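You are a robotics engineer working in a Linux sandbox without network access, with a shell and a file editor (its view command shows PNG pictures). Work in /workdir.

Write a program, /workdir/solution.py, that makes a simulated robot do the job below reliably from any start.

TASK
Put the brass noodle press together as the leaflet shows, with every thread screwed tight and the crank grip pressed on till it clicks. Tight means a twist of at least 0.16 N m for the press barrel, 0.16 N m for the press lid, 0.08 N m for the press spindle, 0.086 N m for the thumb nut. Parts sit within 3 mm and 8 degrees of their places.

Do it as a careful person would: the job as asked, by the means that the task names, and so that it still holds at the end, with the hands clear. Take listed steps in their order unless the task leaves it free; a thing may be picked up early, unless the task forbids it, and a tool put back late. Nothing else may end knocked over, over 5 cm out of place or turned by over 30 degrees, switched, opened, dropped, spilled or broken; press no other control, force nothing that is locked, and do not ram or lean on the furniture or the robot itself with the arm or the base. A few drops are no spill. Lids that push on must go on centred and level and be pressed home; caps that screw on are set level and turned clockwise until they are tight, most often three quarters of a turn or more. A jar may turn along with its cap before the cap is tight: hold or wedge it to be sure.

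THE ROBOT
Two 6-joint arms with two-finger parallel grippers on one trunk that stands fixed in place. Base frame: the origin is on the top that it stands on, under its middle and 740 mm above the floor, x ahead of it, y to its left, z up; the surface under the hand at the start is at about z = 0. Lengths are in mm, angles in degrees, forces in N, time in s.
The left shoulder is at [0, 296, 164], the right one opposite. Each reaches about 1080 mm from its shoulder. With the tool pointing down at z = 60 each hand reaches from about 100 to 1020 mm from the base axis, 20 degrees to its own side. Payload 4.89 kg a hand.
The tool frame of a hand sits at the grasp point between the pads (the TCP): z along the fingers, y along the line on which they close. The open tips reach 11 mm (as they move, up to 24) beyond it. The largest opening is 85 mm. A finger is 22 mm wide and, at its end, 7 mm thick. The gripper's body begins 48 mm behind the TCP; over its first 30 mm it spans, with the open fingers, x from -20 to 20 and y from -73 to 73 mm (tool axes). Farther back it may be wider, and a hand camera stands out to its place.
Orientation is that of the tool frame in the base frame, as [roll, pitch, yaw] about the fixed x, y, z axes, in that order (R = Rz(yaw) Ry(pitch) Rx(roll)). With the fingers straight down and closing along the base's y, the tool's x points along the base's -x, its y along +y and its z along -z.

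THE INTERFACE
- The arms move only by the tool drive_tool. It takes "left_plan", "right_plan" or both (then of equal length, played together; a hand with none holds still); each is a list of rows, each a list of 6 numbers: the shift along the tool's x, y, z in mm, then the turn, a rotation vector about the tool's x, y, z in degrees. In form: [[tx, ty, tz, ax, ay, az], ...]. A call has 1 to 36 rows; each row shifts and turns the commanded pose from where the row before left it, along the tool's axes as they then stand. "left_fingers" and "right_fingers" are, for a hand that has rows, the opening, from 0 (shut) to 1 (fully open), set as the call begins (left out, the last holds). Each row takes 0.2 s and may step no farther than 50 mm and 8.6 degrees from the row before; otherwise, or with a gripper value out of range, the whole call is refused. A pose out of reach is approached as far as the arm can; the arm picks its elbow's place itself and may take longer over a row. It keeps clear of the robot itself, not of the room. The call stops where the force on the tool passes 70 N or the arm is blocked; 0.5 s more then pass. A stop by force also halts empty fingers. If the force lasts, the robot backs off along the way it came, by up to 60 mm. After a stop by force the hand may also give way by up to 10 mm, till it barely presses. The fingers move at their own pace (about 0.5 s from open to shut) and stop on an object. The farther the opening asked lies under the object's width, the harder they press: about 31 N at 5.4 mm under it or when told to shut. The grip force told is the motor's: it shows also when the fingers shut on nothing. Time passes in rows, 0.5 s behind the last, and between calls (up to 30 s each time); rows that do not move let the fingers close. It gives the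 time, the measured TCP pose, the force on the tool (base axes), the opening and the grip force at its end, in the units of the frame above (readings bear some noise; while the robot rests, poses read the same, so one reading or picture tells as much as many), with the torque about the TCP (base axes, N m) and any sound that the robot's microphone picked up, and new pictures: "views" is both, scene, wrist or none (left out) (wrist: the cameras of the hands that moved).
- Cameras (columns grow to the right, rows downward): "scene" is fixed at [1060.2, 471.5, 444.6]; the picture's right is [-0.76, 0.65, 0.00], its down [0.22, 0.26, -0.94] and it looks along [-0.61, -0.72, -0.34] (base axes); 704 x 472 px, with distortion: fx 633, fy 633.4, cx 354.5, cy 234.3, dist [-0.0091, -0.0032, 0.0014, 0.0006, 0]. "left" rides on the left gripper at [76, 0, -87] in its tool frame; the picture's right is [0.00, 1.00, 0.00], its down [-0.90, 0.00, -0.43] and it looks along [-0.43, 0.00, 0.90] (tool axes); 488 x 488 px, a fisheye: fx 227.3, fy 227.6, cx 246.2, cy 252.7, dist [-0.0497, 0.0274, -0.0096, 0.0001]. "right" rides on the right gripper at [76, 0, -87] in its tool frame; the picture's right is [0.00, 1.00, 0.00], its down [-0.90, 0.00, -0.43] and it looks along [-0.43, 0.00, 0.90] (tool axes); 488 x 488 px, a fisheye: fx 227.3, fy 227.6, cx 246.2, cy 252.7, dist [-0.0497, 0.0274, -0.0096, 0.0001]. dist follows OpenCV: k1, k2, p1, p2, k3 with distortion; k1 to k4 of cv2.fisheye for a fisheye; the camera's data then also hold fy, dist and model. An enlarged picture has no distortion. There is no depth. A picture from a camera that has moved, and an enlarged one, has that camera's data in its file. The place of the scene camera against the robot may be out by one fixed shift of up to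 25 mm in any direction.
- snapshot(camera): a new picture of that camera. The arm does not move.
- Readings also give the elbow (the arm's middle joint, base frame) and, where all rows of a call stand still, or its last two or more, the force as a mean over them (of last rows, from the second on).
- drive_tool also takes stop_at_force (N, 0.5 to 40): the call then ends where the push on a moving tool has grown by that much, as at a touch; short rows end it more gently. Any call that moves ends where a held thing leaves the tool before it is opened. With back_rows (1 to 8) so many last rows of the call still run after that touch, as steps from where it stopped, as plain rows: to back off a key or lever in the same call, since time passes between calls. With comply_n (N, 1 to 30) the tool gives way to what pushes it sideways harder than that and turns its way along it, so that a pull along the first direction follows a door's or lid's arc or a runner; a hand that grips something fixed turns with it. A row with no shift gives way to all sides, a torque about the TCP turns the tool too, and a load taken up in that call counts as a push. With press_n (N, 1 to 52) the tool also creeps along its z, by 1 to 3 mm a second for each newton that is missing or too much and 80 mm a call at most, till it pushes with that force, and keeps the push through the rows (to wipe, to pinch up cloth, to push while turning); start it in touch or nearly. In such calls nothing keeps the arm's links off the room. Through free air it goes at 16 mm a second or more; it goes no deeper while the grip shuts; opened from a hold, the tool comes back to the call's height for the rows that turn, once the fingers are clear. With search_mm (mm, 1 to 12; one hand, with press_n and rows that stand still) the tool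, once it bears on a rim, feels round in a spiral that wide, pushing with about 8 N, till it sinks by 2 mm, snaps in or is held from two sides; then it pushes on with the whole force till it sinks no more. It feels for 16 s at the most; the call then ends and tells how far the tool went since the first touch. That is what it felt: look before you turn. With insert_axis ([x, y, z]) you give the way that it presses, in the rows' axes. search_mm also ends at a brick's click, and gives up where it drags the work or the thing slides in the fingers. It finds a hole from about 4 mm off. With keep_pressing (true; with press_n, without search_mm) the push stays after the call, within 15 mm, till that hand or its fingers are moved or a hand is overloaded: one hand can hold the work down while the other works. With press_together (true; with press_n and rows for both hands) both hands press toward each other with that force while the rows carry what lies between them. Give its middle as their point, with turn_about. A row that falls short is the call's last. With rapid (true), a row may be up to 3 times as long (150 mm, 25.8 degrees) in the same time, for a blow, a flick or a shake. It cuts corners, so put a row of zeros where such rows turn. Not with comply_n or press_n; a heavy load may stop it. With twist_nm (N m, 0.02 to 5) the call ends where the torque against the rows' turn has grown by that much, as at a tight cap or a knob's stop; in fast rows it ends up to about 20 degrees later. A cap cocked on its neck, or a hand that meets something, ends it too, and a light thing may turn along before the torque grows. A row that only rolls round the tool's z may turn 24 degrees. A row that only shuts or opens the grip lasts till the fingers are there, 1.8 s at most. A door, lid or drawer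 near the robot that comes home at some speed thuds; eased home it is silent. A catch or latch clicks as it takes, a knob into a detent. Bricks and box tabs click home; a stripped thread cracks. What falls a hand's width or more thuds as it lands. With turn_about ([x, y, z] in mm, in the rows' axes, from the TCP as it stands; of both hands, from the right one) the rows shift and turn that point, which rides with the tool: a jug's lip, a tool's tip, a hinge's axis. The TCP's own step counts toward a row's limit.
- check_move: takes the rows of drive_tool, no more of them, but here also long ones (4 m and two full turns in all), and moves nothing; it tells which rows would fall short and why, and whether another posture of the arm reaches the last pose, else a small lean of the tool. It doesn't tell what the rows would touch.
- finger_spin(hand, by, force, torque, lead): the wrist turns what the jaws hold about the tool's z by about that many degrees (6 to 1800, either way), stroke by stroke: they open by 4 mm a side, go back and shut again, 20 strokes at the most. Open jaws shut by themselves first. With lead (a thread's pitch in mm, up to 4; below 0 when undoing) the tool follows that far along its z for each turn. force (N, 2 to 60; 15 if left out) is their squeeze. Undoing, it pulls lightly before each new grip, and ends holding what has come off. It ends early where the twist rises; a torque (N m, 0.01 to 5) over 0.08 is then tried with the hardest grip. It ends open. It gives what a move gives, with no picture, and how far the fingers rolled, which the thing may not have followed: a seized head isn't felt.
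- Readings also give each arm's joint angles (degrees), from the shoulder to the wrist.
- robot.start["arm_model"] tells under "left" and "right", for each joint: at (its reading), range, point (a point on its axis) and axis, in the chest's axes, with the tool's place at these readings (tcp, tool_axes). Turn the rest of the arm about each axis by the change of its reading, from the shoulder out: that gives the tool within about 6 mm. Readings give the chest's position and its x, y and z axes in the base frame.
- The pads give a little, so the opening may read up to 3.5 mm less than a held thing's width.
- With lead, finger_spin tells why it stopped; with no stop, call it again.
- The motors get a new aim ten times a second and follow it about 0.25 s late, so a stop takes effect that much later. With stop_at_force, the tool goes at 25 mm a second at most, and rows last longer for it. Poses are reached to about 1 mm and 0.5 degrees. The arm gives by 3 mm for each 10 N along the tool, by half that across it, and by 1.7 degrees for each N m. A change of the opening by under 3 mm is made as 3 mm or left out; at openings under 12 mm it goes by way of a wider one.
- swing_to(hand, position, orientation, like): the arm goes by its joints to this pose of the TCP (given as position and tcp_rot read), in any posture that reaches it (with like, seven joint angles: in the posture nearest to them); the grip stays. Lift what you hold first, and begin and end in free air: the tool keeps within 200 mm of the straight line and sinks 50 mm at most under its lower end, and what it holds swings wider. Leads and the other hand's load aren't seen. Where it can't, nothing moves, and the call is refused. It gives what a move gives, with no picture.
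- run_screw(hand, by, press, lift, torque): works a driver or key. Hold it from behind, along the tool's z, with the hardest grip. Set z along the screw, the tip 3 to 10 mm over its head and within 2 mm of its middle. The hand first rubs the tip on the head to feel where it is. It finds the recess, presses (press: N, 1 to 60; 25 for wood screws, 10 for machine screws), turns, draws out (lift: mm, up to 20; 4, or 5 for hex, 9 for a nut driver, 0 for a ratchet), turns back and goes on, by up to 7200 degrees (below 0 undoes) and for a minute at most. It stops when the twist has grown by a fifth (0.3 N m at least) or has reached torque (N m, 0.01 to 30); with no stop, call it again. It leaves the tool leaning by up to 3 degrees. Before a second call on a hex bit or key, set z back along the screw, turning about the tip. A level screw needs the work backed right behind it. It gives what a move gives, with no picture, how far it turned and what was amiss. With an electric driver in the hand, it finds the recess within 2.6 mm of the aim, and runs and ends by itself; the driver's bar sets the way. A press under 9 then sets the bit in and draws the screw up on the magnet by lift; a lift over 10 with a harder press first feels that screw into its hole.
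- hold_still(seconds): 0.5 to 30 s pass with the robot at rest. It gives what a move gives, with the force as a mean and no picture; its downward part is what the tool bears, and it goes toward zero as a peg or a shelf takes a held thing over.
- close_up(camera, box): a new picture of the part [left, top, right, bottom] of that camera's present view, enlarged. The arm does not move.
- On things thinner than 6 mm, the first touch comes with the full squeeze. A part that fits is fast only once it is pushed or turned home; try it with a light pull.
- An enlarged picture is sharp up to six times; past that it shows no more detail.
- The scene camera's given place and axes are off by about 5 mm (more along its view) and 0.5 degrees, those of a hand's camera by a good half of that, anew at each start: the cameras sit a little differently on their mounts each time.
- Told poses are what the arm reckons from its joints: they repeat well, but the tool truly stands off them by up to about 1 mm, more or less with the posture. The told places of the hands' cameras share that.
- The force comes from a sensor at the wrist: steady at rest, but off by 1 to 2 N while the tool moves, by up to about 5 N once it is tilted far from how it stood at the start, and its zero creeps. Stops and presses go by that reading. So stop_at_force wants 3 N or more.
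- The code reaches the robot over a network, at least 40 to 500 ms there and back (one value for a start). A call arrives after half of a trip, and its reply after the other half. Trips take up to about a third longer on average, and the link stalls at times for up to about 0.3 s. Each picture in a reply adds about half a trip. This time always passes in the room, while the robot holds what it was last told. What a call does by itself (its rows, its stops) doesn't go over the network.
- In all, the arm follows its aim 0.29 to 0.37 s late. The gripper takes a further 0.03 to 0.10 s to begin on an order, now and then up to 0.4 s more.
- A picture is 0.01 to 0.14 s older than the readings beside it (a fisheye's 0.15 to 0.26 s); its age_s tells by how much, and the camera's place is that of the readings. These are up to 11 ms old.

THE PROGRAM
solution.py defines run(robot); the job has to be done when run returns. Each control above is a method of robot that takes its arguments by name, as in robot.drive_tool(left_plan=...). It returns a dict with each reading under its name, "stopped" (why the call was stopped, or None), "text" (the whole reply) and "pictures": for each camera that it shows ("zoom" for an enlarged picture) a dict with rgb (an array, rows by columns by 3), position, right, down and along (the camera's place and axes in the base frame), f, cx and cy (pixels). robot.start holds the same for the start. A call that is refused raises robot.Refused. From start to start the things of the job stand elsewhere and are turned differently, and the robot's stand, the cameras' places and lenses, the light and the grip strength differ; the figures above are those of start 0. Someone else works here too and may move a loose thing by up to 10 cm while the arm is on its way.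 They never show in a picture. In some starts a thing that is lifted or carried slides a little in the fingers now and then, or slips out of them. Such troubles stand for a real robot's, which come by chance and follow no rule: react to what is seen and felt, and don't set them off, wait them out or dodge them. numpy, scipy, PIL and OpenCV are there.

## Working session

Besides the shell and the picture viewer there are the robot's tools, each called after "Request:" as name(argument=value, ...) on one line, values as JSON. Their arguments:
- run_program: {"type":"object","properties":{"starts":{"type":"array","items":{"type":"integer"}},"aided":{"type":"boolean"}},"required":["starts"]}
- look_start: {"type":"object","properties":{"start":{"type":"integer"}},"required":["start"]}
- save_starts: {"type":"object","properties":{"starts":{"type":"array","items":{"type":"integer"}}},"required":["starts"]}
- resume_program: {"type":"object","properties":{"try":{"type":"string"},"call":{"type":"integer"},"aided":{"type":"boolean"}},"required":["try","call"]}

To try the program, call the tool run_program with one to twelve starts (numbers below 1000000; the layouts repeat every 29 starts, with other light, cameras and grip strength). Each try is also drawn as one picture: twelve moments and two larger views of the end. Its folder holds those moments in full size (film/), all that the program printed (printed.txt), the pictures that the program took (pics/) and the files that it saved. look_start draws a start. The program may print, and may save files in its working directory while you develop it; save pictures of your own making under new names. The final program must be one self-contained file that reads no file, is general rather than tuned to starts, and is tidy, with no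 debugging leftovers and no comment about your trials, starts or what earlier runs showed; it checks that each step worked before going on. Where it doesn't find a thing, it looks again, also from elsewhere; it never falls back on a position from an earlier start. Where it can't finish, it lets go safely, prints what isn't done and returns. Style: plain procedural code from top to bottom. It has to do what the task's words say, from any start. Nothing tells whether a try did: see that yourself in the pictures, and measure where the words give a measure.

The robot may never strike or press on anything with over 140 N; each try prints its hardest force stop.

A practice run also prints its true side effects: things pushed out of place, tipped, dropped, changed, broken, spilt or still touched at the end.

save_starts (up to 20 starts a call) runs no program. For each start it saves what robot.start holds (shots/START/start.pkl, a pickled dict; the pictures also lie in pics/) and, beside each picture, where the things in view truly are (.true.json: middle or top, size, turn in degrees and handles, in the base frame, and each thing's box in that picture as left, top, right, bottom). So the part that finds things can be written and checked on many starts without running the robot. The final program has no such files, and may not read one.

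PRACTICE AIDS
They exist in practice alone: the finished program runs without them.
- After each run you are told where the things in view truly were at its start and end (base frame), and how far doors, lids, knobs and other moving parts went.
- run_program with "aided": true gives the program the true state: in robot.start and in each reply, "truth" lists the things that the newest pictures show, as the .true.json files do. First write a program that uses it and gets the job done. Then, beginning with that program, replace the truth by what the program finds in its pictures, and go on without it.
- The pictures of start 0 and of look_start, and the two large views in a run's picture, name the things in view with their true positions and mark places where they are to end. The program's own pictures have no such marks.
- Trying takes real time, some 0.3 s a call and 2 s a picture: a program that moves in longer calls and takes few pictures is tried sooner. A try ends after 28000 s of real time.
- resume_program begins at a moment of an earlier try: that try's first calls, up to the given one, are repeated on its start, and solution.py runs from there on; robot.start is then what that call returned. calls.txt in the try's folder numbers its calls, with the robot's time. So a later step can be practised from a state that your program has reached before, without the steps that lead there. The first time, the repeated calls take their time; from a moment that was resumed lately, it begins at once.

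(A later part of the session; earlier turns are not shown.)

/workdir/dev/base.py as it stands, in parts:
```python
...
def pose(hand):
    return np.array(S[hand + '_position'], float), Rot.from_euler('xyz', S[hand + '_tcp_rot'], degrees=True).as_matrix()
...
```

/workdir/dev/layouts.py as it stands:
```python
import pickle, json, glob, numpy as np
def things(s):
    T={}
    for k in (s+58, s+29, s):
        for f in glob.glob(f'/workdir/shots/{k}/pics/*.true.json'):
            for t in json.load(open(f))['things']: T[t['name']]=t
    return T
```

Request:
run_program(starts=[3,10,13,18,5], aided=true)

```text
start 3: the program ran to its end; ended at 45 s after 32 calls; force stops 0; side effects: none; picture: runs/014_start3/film.png
truly, at the start (base frame, mm): noodle die middle [402.0, -228.0, 20.0], turned -162.0 degrees; press piston middle [724.0, -361.0, 42.0], turned -167.0 degrees; press crank middle [635.0, 31.0, 36.0], turned 90.0 degrees; press barrel middle [643.0, -295.0, 55.0], turned -77.0 degrees; press lid middle [478.0, -418.0, 26.0], turned -134.0 degrees; press spindle middle [436.0, 125.0, 42.0], turned -166.0 degrees; thumb nut middle [598.0, 112.0, 20.0], turned 3.0 degrees; crank grip middle [581.0, 1.0, 32.0], turned 90.0 degrees; tambi press leaflet middle [215.0, -136.0, 133.0], turned 83.0 degrees; press stand middle [565.0, -160.0, 40.0], turned 90.0 degrees; tambi press work board middle [555.0, -160.0, 20.0], turned 90.0 degrees; maize cup middle [280.0, -680.0, 168.0], turned -90.0 degrees
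truly, at the end (base frame, mm): noodle die middle [402.0, -228.0, 20.0], turned -162.0 degrees; press piston middle [724.0, -361.0, 42.0], turned -167.0 degrees; press crank middle [635.0, 31.0, 36.0], turned 90.0 degrees; press barrel middle [643.0, -295.0, 55.0], turned -77.0 degrees; press lid middle [478.0, -418.0, 26.0], turned -134.0 degrees; press spindle middle [436.0, 125.0, 42.0], turned -166.0 degrees; thumb nut middle [598.0, 112.0, 20.0], turned 3.0 degrees; crank grip middle [581.0, 1.0, 32.0], turned 90.0 degrees; press stand middle [565.0, -160.0, 40.0], turned 90.0 degrees; tambi press work board middle [555.0, -160.0, 20.0], turned 90.0 degrees; tambi press leaflet middle [242.0, -143.0, 133.0], turned 89.0 degrees
home h16 l5 ([215, -136, 133], 83.0, 0)
press barrel 260 h-1 l13 None
press barrel 150 h-1 l18 None
press barrel low h-1 l22 ([219, -138, 133], 84.0, 0)
home h17 l4 ([219, -138, 133], 84.0, 0)
press piston 260 h-7 l23 None
press piston 150 h-6 l27 None
press piston low h-6 l31 None
home h17 l5 ([242, -143, 133], 89.0, 0)
press lid 260 h-19 l-12 ([242, -143, 133], 89.0, 0)
press lid 150 h-18 l-6 ([242, -143, 133], 89.0, 0)
press lid low h-18 l5 ([242, -143, 133], 89.0, 0)
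home h17 l5 ([242, -143, 133], 89.0, 0)

start 10: the program ran to its end; ended at 55 s after 32 calls; force stops 0; side effects: none; picture: runs/014_start10/film.png
truly, at the start (base frame, mm): noodle die middle [433.0, -559.0, 20.0], turned 159.0 degrees; press piston middle [484.0, -356.0, 42.0], turned -137.0 degrees; press crank middle [585.0, -19.0, 36.0], turned 90.0 degrees; press barrel middle [665.0, -365.0, 55.0], turned -51.0 degrees; press lid middle [374.0, -327.0, 26.0], turned -109.0 degrees; press spindle middle [509.0, 105.0, 42.0], turned -87.0 degrees; thumb nut middle [531.0, -34.0, 20.0], turned -171.0 degrees; crank grip middle [485.0, 51.0, 32.0], turned 5.0 degrees; tambi press leaflet middle [210.0, -163.0, 133.0], turned 93.0 degrees; press stand middle [515.0, -210.0, 40.0], turned 90.0 degrees; tambi press work board middle [505.0, -210.0, 20.0], turned 90.0 degrees
truly, at the end (base frame, mm): noodle die middle [481.0, -570.0, 20.0], turned 163.0 degrees; press piston middle [520.0, -364.0, 42.0], turned -134.0 degrees; press crank middle [600.0, -21.0, 36.0], turned 94.0 degrees; press barrel middle [701.0, -362.0, 55.0], turned -48.0 degrees; press lid middle [463.0, -390.0, 26.0], turned -107.0 degrees; press spindle middle [516.0, 97.0, 42.0], turned -83.0 degrees; thumb nut middle [547.0, -40.0, 20.0], turned -167.0 degrees; crank grip middle [495.0, 42.0, 32.0], turned 9.0 degrees; press stand middle [542.0, -217.0, 40.0], turned 94.0 degrees; tambi press work board middle [533.0, -218.0, 20.0], turned 94.0 degrees; tambi press leaflet middle [231.0, -216.0, 133.0], turned 104.0 degrees
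home h16 l5 ([210, -163, 133], 93.0, 0)
press lid 260 h-8 l-27 ([210, -163, 133], 93.0, 0)
press lid 150 h-8 l-21 ([210, -163, 133], 93.0, 0)
press lid low h-8 l-9 ([210, -163, 133], 93.0, 0)
home h17 l5 ([210, -163, 133], 93.0, 0)
press piston 260 h-10 l-10 ([210, -163, 133], 93.0, 0)
press piston 150 h-10 l-4 ([210, -163, 133], 93.0, 0)
press piston low h-10 l2 ([210, -163, 133], 93.0, 0)
home h16 l5 ([210, -163, 133], 93.0, 0)
noodle die 260 h-40 l-15 ([235, -214, 135], 103.0, 1)
noodle die 150 h-40 l-9 ([236, -214, 136], 103.0, 2)
noodle die low h-40 l4 ([239, -214, 138], 103.0, 3)
home h16 l5 ([231, -216, 133], 104.0, 0)

start 13: the program ran to its end; ended at 48 s after 32 calls; force stops 0; side effects: none; picture: runs/014_start13/film.png
truly, at the start (base frame, mm): noodle die middle [679.0, -235.0, 20.0], turned 16.0 degrees; press piston middle [565.0, -408.0, 42.0], turned 79.0 degrees; press crank middle [635.0, 31.0, 36.0], turned 90.0 degrees; press barrel middle [556.0, -489.0, 55.0], turned -110.0 degrees; press lid middle [416.0, -166.0, 26.0], turned 19.0 degrees; press spindle middle [456.0, 1.0, 42.0], turned 126.0 degrees; thumb nut middle [586.0, 30.0, 20.0], turned 11.0 degrees; crank grip middle [558.0, 103.0, 32.0], turned -36.0 degrees; press stand middle [565.0, -160.0, 40.0], turned 90.0 degrees; tambi press work board middle [555.0, -160.0, 20.0], turned 90.0 degrees; tambi press leaflet middle [222.0, -131.0, 133.0], turned 84.0 degrees; maize cup middle [280.0, -680.0, 168.0], turned -90.0 degrees
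truly, at the end (base frame, mm): noodle die middle [679.0, -235.0, 20.0], turned 16.0 degrees; press piston middle [565.0, -408.0, 42.0], turned 79.0 degrees; press crank middle [635.0, 31.0, 36.0], turned 90.0 degrees; press barrel middle [556.0, -489.0, 55.0], turned -110.0 degrees; press lid middle [416.0, -166.0, 26.0], turned 19.0 degrees; press spindle middle [456.0, 1.0, 42.0], turned 126.0 degrees; thumb nut middle [586.0, 30.0, 20.0], turned 11.0 degrees; crank grip middle [558.0, 103.0, 32.0], turned -36.0 degrees; press stand middle [565.0, -160.0, 40.0], turned 90.0 degrees; tambi press work board middle [555.0, -160.0, 20.0], turned 90.0 degrees; tambi press leaflet middle [243.0, -140.0, 133.0], turned 89.0 degrees; canoe rudder middle [550.0, -70.0, -204.0], turned -180.0 degrees
home h17 l5 ([222, -131, 133], 84.0, 0)
noodle die 260 h5 l20 None
noodle die 150 h5 l24 None
noodle die low h5 l32 None
home h17 l5 ([228, -133, 133], 85.0, 0)
press piston 260 h-14 l1 None
press piston 150 h-14 l6 ([228, -133, 133], 85.0, 0)
press piston low h-14 l11 ([231, -134, 133], 86.0, 0)
home h17 l5 ([231, -134, 133], 86.0, 0)
press barrel 260 h-24 l0 None
press barrel 150 h-24 l6 None
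press barrel low h-24 l10 None
home h17 l5 ([243, -140, 133], 89.0, 0)

start 18: the program ran to its end; ended at 52 s after 32 calls; force stops 0; side effects: none; picture: runs/014_start18/film.png
truly, at the start (base frame, mm): noodle die middle [682.0, -112.0, 20.0], turned 39.0 degrees; press piston middle [387.0, -261.0, 42.0], turned -7.0 degrees; press crank middle [635.0, 31.0, 36.0], turned 90.0 degrees; press barrel middle [643.0, -365.0, 55.0], turned 146.0 degrees; press lid middle [603.0, -463.0, 26.0], turned -13.0 degrees; press spindle middle [616.0, 140.0, 42.0], turned -117.0 degrees; thumb nut middle [550.0, 99.0, 20.0], turned -92.0 degrees; crank grip middle [544.0, 9.0, 32.0], turned -165.0 degrees; press stand middle [565.0, -160.0, 40.0], turned 90.0 degrees; tambi press work board middle [555.0, -160.0, 20.0], turned 90.0 degrees; tambi press leaflet middle [211.0, -127.0, 133.0], turned 88.0 degrees
truly, at the end (base frame, mm): noodle die middle [682.0, -112.0, 20.0], turned 39.0 degrees; press piston middle [387.0, -261.0, 42.0], turned -7.0 degrees; press crank middle [635.0, 31.0, 36.0], turned 90.0 degrees; press barrel middle [643.0, -365.0, 55.0], turned 146.0 degrees; press lid middle [603.0, -463.0, 26.0], turned -13.0 degrees; press spindle middle [616.0, 140.0, 42.0], turned -117.0 degrees; thumb nut middle [550.0, 99.0, 20.0], turned -92.0 degrees; crank grip middle [544.0, 9.0, 32.0], turned -165.0 degrees; press stand middle [565.0, -160.0, 40.0], turned 90.0 degrees; tambi press work board middle [555.0, -160.0, 20.0], turned 90.0 degrees; tambi press leaflet middle [231.0, -134.0, 133.0], turned 93.0 degrees
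home h17 l5 ([211, -127, 133], 88.0, 0)
press piston 260 h4 l-21 ([211, -127, 133], 88.0, 0)
press piston 150 h4 l-15 ([211, -127, 133], 88.0, 0)
press piston low h4 l-8 ([211, -127, 133], 88.0, 0)
home h17 l5 ([211, -127, 133], 88.0, 0)
press barrel 260 h-8 l12 None
press barrel 150 h-8 l17 None
press barrel low h-8 l20 None
home h17 l4 ([218, -130, 133], 89.0, 0)
press lid 260 h-19 l6 None
press lid 150 h-19 l12 None
press lid low h-19 l20 None
home h17 l5 ([231, -134, 133], 93.0, 0)

start 5: the program ran to its end; ended at 45 s after 32 calls; force stops 0; side effects: none; picture: runs/014_start5/film.png
truly, at the start (base frame, mm): noodle die middle [641.0, -361.0, 20.0], turned 15.0 degrees; press piston middle [720.0, -417.0, 42.0], turned -173.0 degrees; press crank middle [635.0, 31.0, 36.0], turned 90.0 degrees; press barrel middle [405.0, -145.0, 55.0], turned 118.0 degrees; press lid middle [495.0, -464.0, 26.0], turned -163.0 degrees; press spindle middle [681.0, -26.0, 42.0], turned 38.0 degrees; thumb nut middle [578.0, 9.0, 20.0], turned -130.0 degrees; crank grip middle [499.0, 31.0, 32.0], turned 87.0 degrees; press stand middle [565.0, -160.0, 40.0], turned 90.0 degrees; tambi press work board middle [555.0, -160.0, 20.0], turned 90.0 degrees; tambi press leaflet middle [232.0, -191.0, 133.0], turned 88.0 degrees; maize cup middle [280.0, -680.0, 168.0], turned -90.0 degrees
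truly, at the end (base frame, mm): noodle die middle [641.0, -418.0, 20.0], turned 12.0 degrees; press piston middle [720.0, -417.0, 42.0], turned -173.0 degrees; press crank middle [635.0, 31.0, 36.0], turned 90.0 degrees; press barrel middle [405.0, -145.0, 55.0], turned 118.0 degrees; press lid middle [495.0, -464.0, 26.0], turned -163.0 degrees; press spindle middle [681.0, -26.0, 42.0], turned 38.0 degrees; thumb nut middle [578.0, 9.0, 20.0], turned -130.0 degrees; crank grip middle [499.0, 31.0, 32.0], turned 87.0 degrees; press stand middle [565.0, -160.0, 40.0], turned 90.0 degrees; tambi press work board middle [555.0, -160.0, 20.0], turned 90.0 degrees; tambi press leaflet middle [246.0, -194.0, 133.0], turned 91.0 degrees
home h17 l5 ([232, -191, 133], 88.0, 0)
noodle die 260 h-8 l12 None
noodle die 150 h-7 l17 ([232, -191, 133], 88.0, 0)
noodle die low h-7 l25 ([232, -191, 133], 88.0, 0)
home h17 l5 ([232, -191, 133], 88.0, 0)
press piston 260 h-12 l22 None
press piston 150 h-11 l26 None
press piston low h-11 l30 None
home h16 l5 ([246, -194, 133], 91.0, 0)
press lid 260 h-24 l-9 ([246, -194, 133], 91.0, 0)
press lid 150 h-23 l-3 ([246, -194, 133], 91.0, 0)
press lid low h-24 l7 ([246, -194, 133], 91.0, 0)
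home h16 l5 ([246, -194, 133], 91.0, 0)
```

```bash
cd /workdir && cat > /tmp/v.py <<'E'
import numpy as np
from scipy.optimize import least_squares
def leaf_pts(L,sw=120,top=54,sb=20):
    a=np.radians(L[2]); ex=np.array([np.cos(a),np.sin(a),0]); ey=np.array([-np.sin(a),np.cos(a),0]); o=np.r_[L[:2],0]
    t=np.linspace(0,1,60)[:,None,None]
    F=o+np.linspace(-210,210,120)[None,:,None]*ex+(-94+t*(94+top))*ey+(5+t*258)*np.array([0,0,1])
    B=o+np.linspace(-sw,sw,60)[None,:,None]*ex+(92-t*(92-sb))*ey+t*200*np.array([0,0,1])
    return F.reshape(-1,3),B.reshape(-1,3)
def clear(P,h,lean,end=205,rs=60,ru=55,cap=False):
    h=np.radians(h); f=np.array([np.cos(h),np.sin(h),0]); l=np.array([-np.sin(h),np.cos(h),0])
    d=P-[60,-420,164]; a,b,c=d@f,d@l,d[:,2]
    r=np.hypot(a,c)-rs; e=b-end
    d1=np.where((r>0)&(e>0),np.hypot(r,e),np.maximum(r,e)).min()
    if cap: d1=(np.sqrt(a*a+c*c+np.maximum(b-(end-rs),0)**2)-rs).min()
    u=np.array([np.sin(np.radians(lean)),np.cos(np.radians(lean))]); s=np.clip(a*u[0]+c*u[1],0,425)
    d2=(np.sqrt((a-s*u[0])**2+(c-s*u[1])**2+(b-138)**2)-ru).min()
    return d1,d2
push=[((219,-138,84),-1,22),((242,-143,89),-6,31),((226,-139,85),-17,-11),((228,-133,85),5,32),((231,-134,86),-14,11),((243,-140,89),-24,10),((218,-130,89),-8,20),((231,-134,93),-19,20),((246,-194,91),-11,30),((235,-214,103),-40,-15)]
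free=[((215,-136,83),-1,18),((242,-143,89),-19,5),((228,-133,85),-14,6),((232,-191,88),-7,25),((246,-194,91),-24,7),((210,-163,93),-10,2),((235,-130,86),6,32),((235,-130,86),-5,22),((235,-130,86),-19,-2),((228,-124,91),-17,-11)]
for tag,D in (('push',push),('free',free)):
    for L,h,l in D:
        F,B=leaf_pts(L)
        print(tag,L,h,l,'face',np.round(clear(F,h,l)),'strut',np.round(clear(B,h,l)),'cap',np.round(clear(B,h,l,218,cap=True)[0]))
E
python3 /tmp/v.py
```

```text
push (219, -138, 84) -1 22 face [ 60. -12.] strut [44. 50.] cap 45.0
push (242, -143, 89) -6 31 face [ 81. -10.] strut [59. 54.] cap 63.0
push (226, -139, 85) -17 -11 face [29. 21.] strut [ 3. 29.] cap 13.0
push (228, -133, 85) 5 32 face [ 78. -11.] strut [71. 56.] cap 71.0
push (231, -134, 86) -14 11 face [43. -2.] strut [18. 42.] cap 28.0
push (243, -140, 89) -24 10 face [31. -2.] strut [ 5. 38.] cap 20.0
push (218, -130, 89) -8 20 face [ 54. -11.] strut [30. 48.] cap 36.0
push (231, -134, 93) -19 20 face [ 40. -11.] strut [15. 44.] cap 29.0
push (246, -194, 91) -11 30 face [ 71. -10.] strut [49. 50.] cap 57.0
push (235, -214, 103) -40 -15 face [ 5. 13.] strut [-14.  14.] cap -6.0
free (215, -136, 83) -1 18 face [ 54. -10.] strut [39. 49.] cap 40.0
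free (242, -143, 89) -19 5 face [43. 17.] strut [19. 45.] cap 30.0
free (228, -133, 85) -14 6 face [39.  1.] strut [13. 39.] cap 23.0
free (232, -191, 88) -7 25 face [69. -8.] strut [47. 49.] cap 50.0
free (246, -194, 91) -24 7 face [36. 11.] strut [11. 38.] cap 25.0
free (210, -163, 93) -10 2 face [45. 20.] strut [21. 38.] cap 29.0
free (235, -130, 86) 6 32 face [89. -1.] strut [82. 66.] cap 82.0
free (235, -130, 86) -5 22 face [73. -1.] strut [51. 62.] cap 54.0
free (235, -130, 86) -19 -2 face [32. 13.] strut [ 6. 39.] cap 21.0
free (228, -124, 91) -17 -11 face [40. 38.] strut [15. 46.] cap 29.0
```

```bash
cd /workdir && cat > /tmp/v.py <<'E'
import sys; sys.path.insert(0,'dev')
from layouts import *
def leaf_pts(L,sw=120,top=54,sb=20):
    a=np.radians(L[2]); ex=np.array([np.cos(a),np.sin(a),0]); ey=np.array([-np.sin(a),np.cos(a),0]); o=np.r_[L[:2],0]
    t=np.linspace(0.4,1,14)[:,None,None]
    F=o+np.linspace(-210,210,43)[None,:,None]*ex+(-94+t*(94+top))*ey+(5+t*258)*np.array([0,0,1])
    B=o+np.linspace(-sw,sw,13)[None,:,None]*ex+(92-t*(92-sb))*ey+t*200*np.array([0,0,1])
    return np.r_[F.reshape(-1,3),B.reshape(-1,3)]
def clear(P,h,lean):
    h=np.radians(h); f=np.array([np.cos(h),np.sin(h),0]); l=np.array([-np.sin(h),np.cos(h),0])
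    d=P-[60,-420,164]; a,b,c=d@f,d@l,d[:,2]
    r=np.hypot(a,c)-62; e=b-208
    d1=np.where((r>0)&(e>0),np.hypot(r,e),np.maximum(r,e)).min()
    u=np.array([np.sin(np.radians(lean)),np.cos(np.radians(lean))]); s=np.clip(a*u[0]+c*u[1],0,425)
    d2=(np.sqrt((a-s*u[0])**2+(c-s*u[1])**2+(b-138)**2)-np.interp(s,[108,118],[54,45])).min()
    return min(d1,d2)
def ik(p,z):
    W=np.array(p)-242*z; d=W[:2]-[60,-420]; r=np.hypot(*d); h=np.arctan2(d[1],d[0])-np.arcsin(134/r)
    f=np.array([np.cos(h),np.sin(h),0]); l=np.array([-np.sin(h),np.cos(h),0])
    a=np.cross(z,l); a/=np.linalg.norm(a)
    q=W-100*a-[60,-420,164]; F,Z=q@f,q[2]; D=np.hypot(F,Z)
    return np.degrees(h),90-np.degrees(np.arctan2(Z,F)+np.arccos(np.clip((425**2+D*D-392**2)/(2*425*D),-1,1)))
for s in range(20):
    T=things(s); L=[t for n,t in T.items() if 'leaflet' in n]
    L=L[0]['centre'][:2]+[L[0]['yaw']] if L else [225,-140,88]
    P=leaf_pts(L); out=[]
    for n,t in T.items():
        k=n.split()[-1]
        if k in('die','barrel','piston','lid','spindle','crank','nut','grip'):
            tipz={'die':20,'barrel':74,'piston':58,'lid':31,'spindle':42,'crank':22,'nut':19,'grip':32}[k]
            res=[]
            for tilt in (0,15,30,45):
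                best=[]
                for az in range(0,360,15):
                    z=np.array([-np.sin(np.radians(tilt))*np.cos(np.radians(az)),-np.sin(np.radians(tilt))*np.sin(np.radians(az)),-np.cos(np.radians(tilt))])
                    best.append((round(clear(P,*ik(np.r_[t['centre'][:2],tipz+8*np.sin(np.radians(tilt))]-22*z,z))),az))
                res.append(max(best))
            if res[0][0]<6: out.append(f"{k}:{res[0][0]} "+' '.join(f'{c}@{a}' for c,a in res[1:]))
    print(s,L,out)
E
python3 /tmp/v.py
```

```text
0 [235.0, -130.0, 86.0] ['lid:5 33@105 51@90 61@105']
1 [228.0, -124.0, 91.0] ['barrel:1 23@90 55@90 66@90', 'lid:-15 3@90 12@105 12@90']
2 [245.0, -108.0, 89.0] ['die:-9 3@120 9@105 7@105']
3 [215.0, -136.0, 83.0] ['piston:-39 -25@135 -17@135 -16@120', 'barrel:-7 8@135 18@135 21@120', 'lid:-24 -5@105 11@105 20@105']
4 [253.0, -131.0, 86.0] ['piston:-2 13@135 20@135 19@120']
5 [232.0, -191.0, 88.0] ['die:1 14@135 21@120 20@105', 'piston:-19 -5@135 2@120 1@120', 'lid:-7 11@90 30@90 33@90']
6 [225, -140, 88] ['die:-31 -15@75 1@90 5@90', 'barrel:-23 -9@135 -1@120 -1@120', 'lid:-4 11@150 18@135 16@135']
7 [233.0, -154.0, 91.0] ['lid:1 14@135 20@135 18@120']
8 [257.0, -106.0, 90.0] []
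9 [236.0, -108.0, 98.0] []
10 [210.0, -163.0, 93.0] ['die:-43 -29@75 -19@75 -8@75', 'barrel:-6 9@135 17@135 18@120']
11 [225, -140, 88] ['piston:-13 4@120 13@105 14@105', 'lid:5 19@135 27@135 27@120']
12 [296.0, -326.0, 130.0] ['piston:-19 -3@180 2@180 -3@165', 'lid:5 18@180 21@165 14@150']
13 [222.0, -131.0, 84.0] ['die:-8 5@150 13@135 12@120', 'piston:-18 2@105 17@120 21@105', 'barrel:-36 -20@105 -4@90 4@105']
14 [225, -140, 88] ['piston:-16 3@105 16@105 18@105']
15 [225, -140, 88] ['lid:-12 4@120 12@105 13@105']
16 [218.0, -136.0, 87.0] ['piston:-24 -10@135 -2@120 -2@120', 'lid:-1 14@150 21@150 20@135']
17 [225, -140, 88] ['piston:-22 -9@135 -1@120 -2@120']
18 [211.0, -127.0, 88.0] ['die:1 16@150 23@150 22@135', 'barrel:-11 4@120 13@120 15@120', 'lid:-40 -23@105 -11@105 -11@105']
19 [258.0, -129.0, 88.0] []
```

```bash
cd /workdir && for s in 1 8; do cut -d']' -f1,2 runs/013_start$s/printed.txt; echo; done
```

```text
still 31.6 [565.0, -160.6, 200.1] [-179.9, 0.1, 179.9
still 32.5 [565.0, -160.6, 200.1] [-179.9, 0.1, 179.9
x+0.2 33.4 [565.0, -160.6, 200.1] [-179.9, 0.1, 179.9
x+0.2 34.3 [565.0, -160.6, 200.1] [-179.9, 0.1, 179.9
x+0.2 35.2 [564.0, -160.0, 199.9] [-179.9, 0.1, 179.9
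x+0.2 36.1 [564.0, -160.0, 199.9] [-179.9, 0.1, 179.9
x+0.2 37.0 [564.0, -160.0, 199.9] [-179.9, 0.1, 179.9
z+1 37.9 [563.9, -159.9, 198.9] [-179.9, 0.1, 179.9
z+1 38.8 [564.2, -160.1, 198.1] [-179.9, 0.1, 179.9
z+1 39.7 [564.2, -160.2, 196.8] [-179.9, 0.1, 179.9
z+1 40.7 [564.2, -160.0, 195.7] [-179.9, 0.1, 179.9
z+1 41.6 [564.1, -160.1, 194.8] [-179.9, 0.1, 179.9
z+10 42.5 [564.1, -160.2, 184.9] [-179.9, 0.1, 179.9
z+10 43.4 [564.3, -160.2, 174.7] [-179.9, 0.1, 179.9
z+10 44.3 [564.0, -160.2, 164.8] [-179.9, 0.1, 179.9
z+10 45.2 [563.8, -160.4, 154.7] [-179.9, 0.0, 179.9
z-10x 47.9 [563.9, -160.3, 164.6] [-179.9, 0.1, 179.9
z-10x 50.6 [563.5, -160.5, 175.1] [-179.9, 0.1, 179.9
z-10x 53.3 [563.5, -160.2, 184.4] [-179.9, 0.1, 179.9
z-10x 56.0 [563.2, -160.6, 194.4] [-179.9, 0.1, 179.9
rz5 56.9 [563.2, -160.6, 194.4] [-179.9, 0.1, 174.9
rz5 57.8 [563.3, -160.6, 194.3] [-179.9, 0.1, 170.0
rz5 58.7 [563.3, -160.6, 194.4] [180.0, 0.1, 165.1
rz5 59.6 [563.3, -160.6, 194.3] [-180.0, 0.1, 160.2
rx.2 60.5 [563.3, -160.6, 194.3] [-180.0, 0.1, 160.2
rx.2 61.6 [563.7, -160.4, 195.1] [-179.5, 0.0, 160.2
rx.2 62.5 [563.8, -160.5, 194.7] [-179.5, 0.0, 160.2

still 33.0 [565.1, -159.8, 198.7] [179.9, 0.2, 179.8
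still 33.9 [565.0, -159.8, 198.7] [179.9, 0.2, 179.8
x+0.2 34.9 [565.0, -159.8, 198.7] [179.9, 0.2, 179.8
x+0.2 35.8 [565.1, -159.8, 198.7] [179.9, 0.2, 179.8
x+0.2 36.8 [564.0, -159.4, 198.7] [179.9, 0.2, 179.8
x+0.2 37.7 [564.0, -159.5, 198.8] [179.9, 0.2, 179.8
x+0.2 38.7 [564.0, -159.5, 198.8] [179.9, 0.2, 179.8
z+1 39.6 [563.7, -160.5, 197.7] [179.9, 0.2, 179.8
z+1 40.6 [563.6, -160.3, 196.8] [179.9, 0.2, 179.8
z+1 41.5 [563.6, -160.2, 195.5] [179.9, 0.2, 179.8
z+1 42.5 [563.8, -160.3, 194.5] [179.9, 0.2, 179.8
z+1 43.5 [563.7, -160.2, 193.4] [179.9, 0.2, 179.8
z+10 44.4 [563.9, -160.2, 183.8] [179.9, 0.1, 179.8
z+10 45.4 [564.1, -160.3, 173.5] [179.9, 0.1, 179.8
z+10 46.3 [564.1, -160.2, 164.2] [179.9, 0.2, 179.8
z+10 47.3 [563.9, -160.3, 153.5] [179.9, 0.1, 179.8
z-10x 50.0 [564.1, -160.3, 163.4] [179.9, 0.2, 179.8
z-10x 52.8 [563.7, -160.6, 173.8] [179.9, 0.2, 179.8
z-10x 55.5 [563.9, -160.3, 183.9] [179.9, 0.2, 179.8
z-10x 58.3 [563.4, -160.7, 193.7] [179.9, 0.2, 179.8
rz5 59.2 [563.5, -160.7, 193.7] [179.9, 0.2, 175.0
rz5 60.2 [563.5, -160.7, 193.6] [179.9, 0.1, 170.3
rz5 61.1 [563.5, -160.7, 193.6] [179.9, 0.1, 165.1
rz5 62.1 [563.5, -160.7, 193.5] [179.9, 0.1, 160.0
rx.2 63.0 [563.5, -160.7, 193.5] [179.9, 0.1, 159.9
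rx.2 64.0 [563.5, -160.7, 193.5] [-179.6, 0.1, 159.9
rx.2 65.0 [563.5, -160.6, 193.5] [-179.6, 0.1, 159.9
```

```bash
cd /workdir && cat > /tmp/v.py <<'E'
import sys; sys.path.insert(0,'dev')
from layouts import *
for s in range(20):
    T=things(s); B=T['tambi press work board']; a=np.radians(B['yaw']); M=np.array([[np.cos(a),np.sin(a)],[-np.sin(a),np.cos(a)]])
    o=[]
    for n,t in T.items():
        k=n.split()[-1]
        if k in('die','barrel','piston','lid','spindle','crank','nut','grip'):
            u=(M@(np.array(t['centre'][:2])-B['centre'][:2])).round().astype(int)
            if k in('nut','grip','spindle') or t['tilt'] or t['foot_top_z'][0] not in(12,20): o.append(f"{k}({u[0]},{u[1]},z{t['foot_top_z'][0]:.0f},t{t['tilt']})")
    print(s,*sorted(o))
E
python3 /tmp/v.py; cat dev/e8.py | head -60
```

```text
0 grip(280,10,z12,t0) nut(221,-14,z12,t0) spindle(328,42,z12,t0)
1 grip(202,46,z12,t0) nut(210,-12,z12,t0) spindle(-116,-65,z12,t0)
2 grip(273,46,z12,t0) nut(220,20,z12,t0) spindle(370,-20,z0,t0)
3 grip(161,-26,z12,t0) nut(272,-43,z12,t0) spindle(285,119,z12,t0)
4 grip(258,-19,z12,t0) nut(259,23,z12,t0) spindle(34,-121,z12,t0)
5 grip(191,56,z12,t0) nut(169,-23,z12,t0) spindle(134,-126,z12,t0)
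6 grip(253,-40,z12,t0) nut(171,40,z12,t0) spindle(-118,-64,z12,t0)
7 grip(179,-28,z12,t0) nut(262,56,z12,t0) spindle(298,-94,z12,t0)
8 grip(209,37,z12,t0) nut(239,-18,z12,t0) spindle(367,29,z0,t0)
9 grip(264,-60,z12,t0) nut(190,-28,z12,t0) spindle(279,-131,z12,t0)
10 grip(261,20,z12,t0) nut(176,-26,z12,t0) spindle(315,-4,z12,t0)
11 grip(245,-29,z12,t0) nut(202,47,z12,t0) spindle(193,140,z12,t0)
12 grip(178,55,z12,t0) nut(199,4,z12,t0) spindle(85,136,z12,t0)
13 grip(263,-3,z12,t0) nut(190,-31,z12,t0) spindle(161,99,z12,t0)
14 grip(161,-38,z12,t0) nut(231,-22,z12,t0) spindle(50,-157,z12,t0)
15 grip(225,-42,z12,t0) nut(220,20,z12,t0) spindle(241,73,z12,t0)
16 grip(271,51,z12,t0) nut(201,-9,z12,t0) spindle(114,23,z12,t0)
17 grip(279,-58,z12,t0) nut(174,10,z12,t0) spindle(16,-141,z12,t0)
18 grip(169,11,z12,t0) nut(259,5,z12,t0) spindle(300,-61,z12,t0)
19 grip(280,10,z12,t0) nut(163,12,z12,t0) spindle(192,-163,z12,t0)
def creep(robot, hand, limit, step=2, n=30):
    for i in range(n):
        r = drive(robot, hand, [[0, 0, 0, 0, 0, step]])
        print('   creep j6', r[hand + '_joint angles'][6], 'Tz', r[hand + '_wrist_torque'][2], r[hand + '_width'], [l for l in r['text'].split('\n') if 'heard' in l])
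        if r[hand + '_wrist_torque'][2] > limit: break
def run(robot):
    note(robot.start)
    hand = 'right'
    move(robot, hand, [565.3, -159.8, 275], down(0), fingers=1)
    cam = robot.snapshot(camera='right')['pictures']['right']
    zoom_at(robot, 'right', cam, np.array([585, -150, 200]), 60)
    move(robot, hand, [565.3, -159.8, 275], down(130), fingers=40 / 85)
    move(robot, hand, [565.3, -159.8, 188 + 6 + 23.8], down(130))
    r = drive(robot, hand, [[0] * 6], fingers=0); brief('grip', r, hand)
    r = drive(robot, hand, [[0, 0, 0, 0, 0, 3]] * 25); brief('turn', r, hand)
    for i in range(4):
        note(robot.snapshot(camera='scene')); show_truth('nut', 'spindle', 'lid', 'barrel', 'stand')
        creep(robot, hand, 1.5, 5, 7)
    note(robot.snapshot(camera='scene')); show_truth('nut', 'spindle', 'lid', 'barrel', 'stand')
```

```bash
mkdir -p /workdir/src && cd /workdir/src && cat > a_head.py <<'E'
"""Assemble the brass noodle press with one arm, guided by its hand camera and its wrist sensor.

Lengths are in mm, angles in degrees. A part's place is the middle of its foot (the crank's: of its square hole).
"""
import cv2
import numpy as np
from scipy import ndimage, optimize
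from scipy.spatial.transform import Rotation

UP = np.array([0.0, 0.0, 1.0])
STILL = [0.0] * 6
BOARD_TOP = 12.0
BOARD_HALF = np.array([360.0, 170.0])
STAND_PLATE = 62.0

ORDER = ['die', 'barrel', 'piston', 'lid', 'spindle', 'crank', 'nut', 'grip']

# width: between the pads; tips: height of the finger tips over the foot; bulk: (radius, top) of each tier.
# Heights of the foot on the press: rim, where it first can touch; stop, where it comes to rest; home, when done.
PARTS = {
    'die': dict(width=46.0, tips=8.0, bulk=[(23, 16)], rim=68.0, stop=62.0, home=62.0),
    'barrel': dict(width=54.0, tips=62.0, bulk=[(32, 7), (27.5, 85)], rim=78.0, stop=67.3, home=62.0,
                   pitch=2.0, turns=2.5, twist=0.30),
    'piston': dict(width=16.0, tips=50.0, bulk=[(23, 12), (8, 60.5)], rim=147.0, stop=78.0, home=78.0),
    'lid': dict(width=31.0, tips=17.0, bulk=[(30, 14), (16, 28)], rim=147.0, stop=143.3, home=137.0,
                pitch=2.0, turns=3.0, twist=0.28),
    'spindle': dict(width=25.5, tips=30.0, bulk=[(13, 39.5), (6, 60)], rim=165.0, stop=149.0, home=139.6,
                    pitch=1.5, turns=6.0, twist=0.22),
    'crank': dict(width=18.0, tips=2.5, bulk=[(10, 9)], rim=199.5, stop=179.0, home=179.0),
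    'nut': dict(width=25.5, tips=7.0, bulk=[(13, 16)], rim=199.5, stop=194.0, home=188.0,
                pitch=1.0, turns=6.0, twist=0.17),
    'grip': dict(width=22.6, tips=22.0, bulk=[(11.5, 40)], rim=210.0, stop=188.9, home=188.0),
}
CRANK_ARM = 64.0

state = {}      # the newest readings
aim = {}        # the commanded pose of each hand
world = {}      # what has been found: hand, board, leaflet, camera correction
places = {}     # name: (foot, yaw) of the stand and of each part, as last seen
fitted = []     # the parts that are on the press


E
cat > b_motion.py <<'E'
# ---------------------------------------------------------------- moving

def read(reply):
    state.update(reply)
    return reply


def reading(name):
    return state[world['hand'] + '_' + name]


def measured(hand=None):
    hand = hand or world['hand']
    turn = Rotation.from_euler('xyz', state[hand + '_tcp_rot'], degrees=True)
    return np.array(state[hand + '_position'], float), turn.as_matrix()


def level(yaw):
    return np.array([np.cos(np.radians(yaw)), np.sin(np.radians(yaw)), 0.0])


def spun(yaw):
    return np.column_stack([level(yaw), level(yaw + 90), UP])


def wrap(angle, period=360.0):
    return (angle + period / 2) % period - period / 2


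def facing(yaw, tilt=0.0):
    """Tool axes with the fingers down and closing level; a tilt leans the wrist toward the yaw."""
    c, s = np.cos(np.radians(tilt)), np.sin(np.radians(tilt))
    return spun(yaw) @ np.array([[-c, 0, -s], [0, 1, 0], [s, 0, -c]])


def side_of(hand):
    return 1 if hand == 'right' else -1


def angles_of(hand=None):
    """Yaw and tilt of the commanded pose, the yaw counted as the wrist is wound."""
    hand = hand or world['hand']
    axes, joints = aim[hand][1], state[hand + '_joint angles']
    wound = side_of(hand) * (joints[0] - joints[6])
    yaw = np.degrees(np.arctan2(-axes[0, 1], axes[1, 1]))
    return wound + wrap(yaw - wound), np.degrees(np.arcsin(axes[2, 0]))


def tip_reach(opening):
    """How far the finger tips stand out beyond the TCP."""
    return float(np.interp(opening, [0, 10, 25, 40, 55, 70, 85], [24, 24.2, 23.8, 22.4, 19.8, 16.2, 10.9]))


def follow(robot, poses, opening=None, hand=None, **options):
    """Drive through these poses, one row each. Gives False if a call was stopped."""
    hand = hand or world['hand']
    rows, (place, axes) = [], aim[hand]
    for next_place, next_axes in poses:
        turn = Rotation.from_matrix(axes.T @ next_axes).as_rotvec(degrees=True)
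        rows.append([round(float(v), 3) + 0.0 for v in np.r_[axes.T @ (next_place - place), turn]])
        place, axes = next_place, next_axes
    if opening is not None:
        options[hand + '_fingers'] = float(np.clip(opening / 85, 0, 1))
    for first in range(0, len(rows), 36):
        reply = read(robot.drive_tool(**{hand + '_plan': rows[first:first + 36]}, **options))
        if reply['stopped']:
            break
    now = measured(hand)
    astray = np.linalg.norm(now[0] - place) > 3.0
    aim[hand] = now if reply['stopped'] or 'press_n' in options or astray else (place, axes)
    return not reply['stopped']


def line_to(place, yaw, tilt, step, hand):
    """Poses on the straight way from the commanded pose."""
    start, axes = aim[hand]
    yaw0, tilt0 = angles_of(hand)
    poses = []
    if abs(tilt0) < 2 and tilt == 0:
        tilt0, count = 0.0, abs(yaw - yaw0) / 23.9
        if count > 0.3 and abs(axes[2, 2]) < 1 - 1e-12:
            poses.append((start, facing(yaw0)))
    else:
        count = np.hypot(yaw - yaw0, tilt - tilt0) / 8.0
    count = int(np.ceil(max(count, np.linalg.norm(place - start) / step, 1)))
    for s in np.arange(1, count + 1) / count:
        poses.append((start + s * (place - start), facing(yaw0 + s * (yaw - yaw0), tilt0 + s * (tilt - tilt0))))
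    return poses


def move(robot, place, yaw=None, tilt=0.0, step=40.0, rest=0, hand=None, **options):
    hand = hand or world['hand']
    if yaw is None:
        yaw, tilt = angles_of(hand)
        tilt = tilt if abs(tilt) > 1 else 0.0
    poses = line_to(np.array(place, float), yaw, tilt, step, hand)
    return follow(robot, poses + poses[-1:] * rest, hand=hand, **options)


def rise(robot, height, **options):
    return move(robot, aim[world['hand']][0] + height * UP, **options)


def set_fingers(robot, opening):
    follow(robot, [aim[world['hand']]], opening)
    return reading('width')


# ---------------------------------------------------------------- keeping clear

def heading_of(wrist, hand=None):
    """Direction of the arm's plane with the middle of the wrist there."""
    hand = hand or world['hand']
    d = wrist - world['base'][hand]
    offset = np.arcsin(min(1.0, 134 / np.hypot(d[0], d[1])))
    return np.degrees(np.arctan2(d[1], d[0]) - side_of(hand) * offset)


def hand_balls(opening):
    """Balls (x, y, z, radius) in the tool frame that cover the fingers, the gripper and its camera."""
    half, tip = opening / 2, tip_reach(opening)
    balls = [(0, 0, -75, 32), (76, 0, -92, 28), (45, 0, -112, 22), (-45, 0, -100, 30)]
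    balls += [(0, 0, z, 45) for z in (-115, -160, -205)]
    for s in (-1, 1):
        balls += [(x, s * (half + 3.5), tip - 3.5, 3.5) for x in (-7.5, 0, 7.5)]
        balls += [(x, s * (half + 7), tip - z, 7) for x in (-4.5, 4.5) for z in (13, 24, 35)]
        balls += [(x, s * (half + 10), tip - 52, 12) for x in (-9, 9)]
        balls += [(0, s * min(half + 18, 52), tip - 70, 21)]
    return np.array(balls, float)


def arm_balls(place, axes):
    """Balls that cover the arm from the shoulder to the wrist, its heading, and the reach it has to spare."""
    hand = world['hand']
    base, wrist = world['base'][hand], place - 242 * axes[:, 2]
    heading = heading_of(wrist)
    ahead, left = level(heading), level(heading + 90)
    inward = side_of(hand) * left
    link = np.cross(axes[:, 2], left)
    knee = wrist - 100 * link / np.linalg.norm(link)
    out, up = (knee - base) @ ahead, (knee - base)[2]
    span = np.hypot(out, up)
    lift = np.arctan2(up, out) + np.arccos(np.clip((425 ** 2 + span ** 2 - 392 ** 2) / (850 * span), -1, 1))
    upper = np.cos(lift) * ahead + np.sin(lift) * UP
    elbow, end = base + 425 * upper + 7 * inward, knee - 127 * inward
    balls = [(*(base + 138 * inward + s * upper), 54 if s < 100 else 45) for s in range(0, 425, 15)]
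    for a, b, count in ((elbow, end, 10), (end, knee, 4), (knee, wrist, 3)):
        balls += [(*(a + s * (b - a)), 52) for s in np.linspace(0, 1, count)]
    return np.array(balls), heading, 817 - span


def leaflet_points():
    """Points on the leaflet's leaning face and on the strut behind it."""
    middle, yaw = world['leaflet']
    face = [(x, -94 + 148 * t, 5 + 258 * t) for x in np.linspace(-210, 210, 29) for t in np.linspace(0, 1, 16)]
    strut = [(x, 92 - 72 * t, 200 * t) for x in np.linspace(-120, 120, 9) for t in np.linspace(0.4, 1, 9)]
    return middle + np.array(face + strut) @ spun(yaw).T


def leaflet_gap(place, axes, hand_shape):
    """Room left between the leaflet and the arm, its shoulder drum and the hand."""
    if 'leaflet points' not in world:
        return 100.0
    points, hand = world['leaflet points'], world['hand']
    balls, heading, _ = arm_balls(place, axes)
    big = hand_shape[hand_shape[:, 3] > 15]
    balls = np.vstack([balls, np.c_[place + big[:, :3] @ axes.T, big[:, 3]]])
    gap = (np.linalg.norm(points[:, None] - balls[:, :3], axis=2) - balls[:, 3]).min()
    d = (points - world['base'][hand]) @ spun(heading)
    radial, axial = np.hypot(d[:, 0], d[:, 2]) - 62, side_of(hand) * d[:, 1] - 208
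    drum = np.where((radial > 0) & (axial > 0), np.hypot(radial, axial), np.maximum(radial, axial))
    return min(gap, drum.min())


def fixtures():
    """Posts (x, y, radius, top) that cover the stand and the wooden holders of the board."""
    middle, yaw = world['board']
    posts = [(x, y - 10, 24, 28) for x in (-53, 0, 53) for y in (-53, 0, 53)]
    posts += [(130, 70, 22, 40), (280, 10, 4, 34), (220, 20, 4, 30)]
    posts += [(x, y, 6, 20) for x in (173, 223) for y in (-92, -80, -68)]
    posts = np.array(posts, float)
    posts[:, :2] = middle[:2] + posts[:, :2] @ spun(yaw)[:2, :2].T
    return np.vstack([posts, [*places['stand'][0][:2], 43, 68]])


def posts_of(name):
    foot, yaw = places[name]
    if name != 'crank':
        return [(foot[0], foot[1], radius, foot[2] + top) for radius, top in PARTS[name]['bulk']]
    bar = [(*(foot + s * level(yaw))[:2], 11, foot[2] + 9) for s in np.linspace(-2, CRANK_ARM + 1, 7)]
    return bar + [(*(foot + CRANK_ARM * level(yaw))[:2], 4, foot[2] + 31)]


def obstacles(skip=None):
    posts = [post for name in ORDER if name in places and name != skip for post in posts_of(name)]
    return np.vstack([fixtures(), np.reshape(posts, (-1, 4))])


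def post_gaps(balls, posts):
    """Room between each ball and each post."""
    beside = np.linalg.norm(balls[:, None, :2] - posts[:, :2], axis=2) - posts[:, 2]
    above = balls[:, 2:3] - posts[:, 3]
    return np.where((beside > 0) & (above > 0), np.hypot(beside, above), np.maximum(beside, above)) - balls[:, 3:]


def travel(robot, place, yaw, tilt=0.0, held=None, rest=0, **options):
    """Go up, over and down to a pose, no higher than it takes to pass over everything with what is held."""
    start = aim[world['hand']][0]
    posts = obstacles(held and held['name'])
    shape = hand_balls(max(reading('width'), options.get('opening') or 0))
    if held:
        shape = np.vstack([shape, held_balls(held)])
    way = line_to(np.array(place, float), yaw, tilt, 10.0, world['hand'])
    floor = []
    for point, axes in way:
        balls = np.c_[point + shape[:, :3] @ axes.T, shape[:, 3]]
        near = np.linalg.norm(balls[:, None, :2] - posts[:, :2], axis=2) < posts[:, 2] + balls[:, 3:] + 10
        lack = np.where(near, posts[:, 3], BOARD_TOP) + 7 - (balls[:, 2:3] - balls[:, 3:])
        floor.append(point[2] + max(0.0, lack.max()))
    poses = []
    for (point, axes), height in zip(way, ndimage.maximum_filter1d(floor, 3)):
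        poses.append((np.r_[point[:2], height], axes))
    poses = [(np.r_[start[:2], poses[0][0][2]], aim[world['hand']][1])] + poses + [way[-1]]
    return follow(robot, thinned(poses) + way[-1:] * rest, **options)
E
```

```text
(no output)
```

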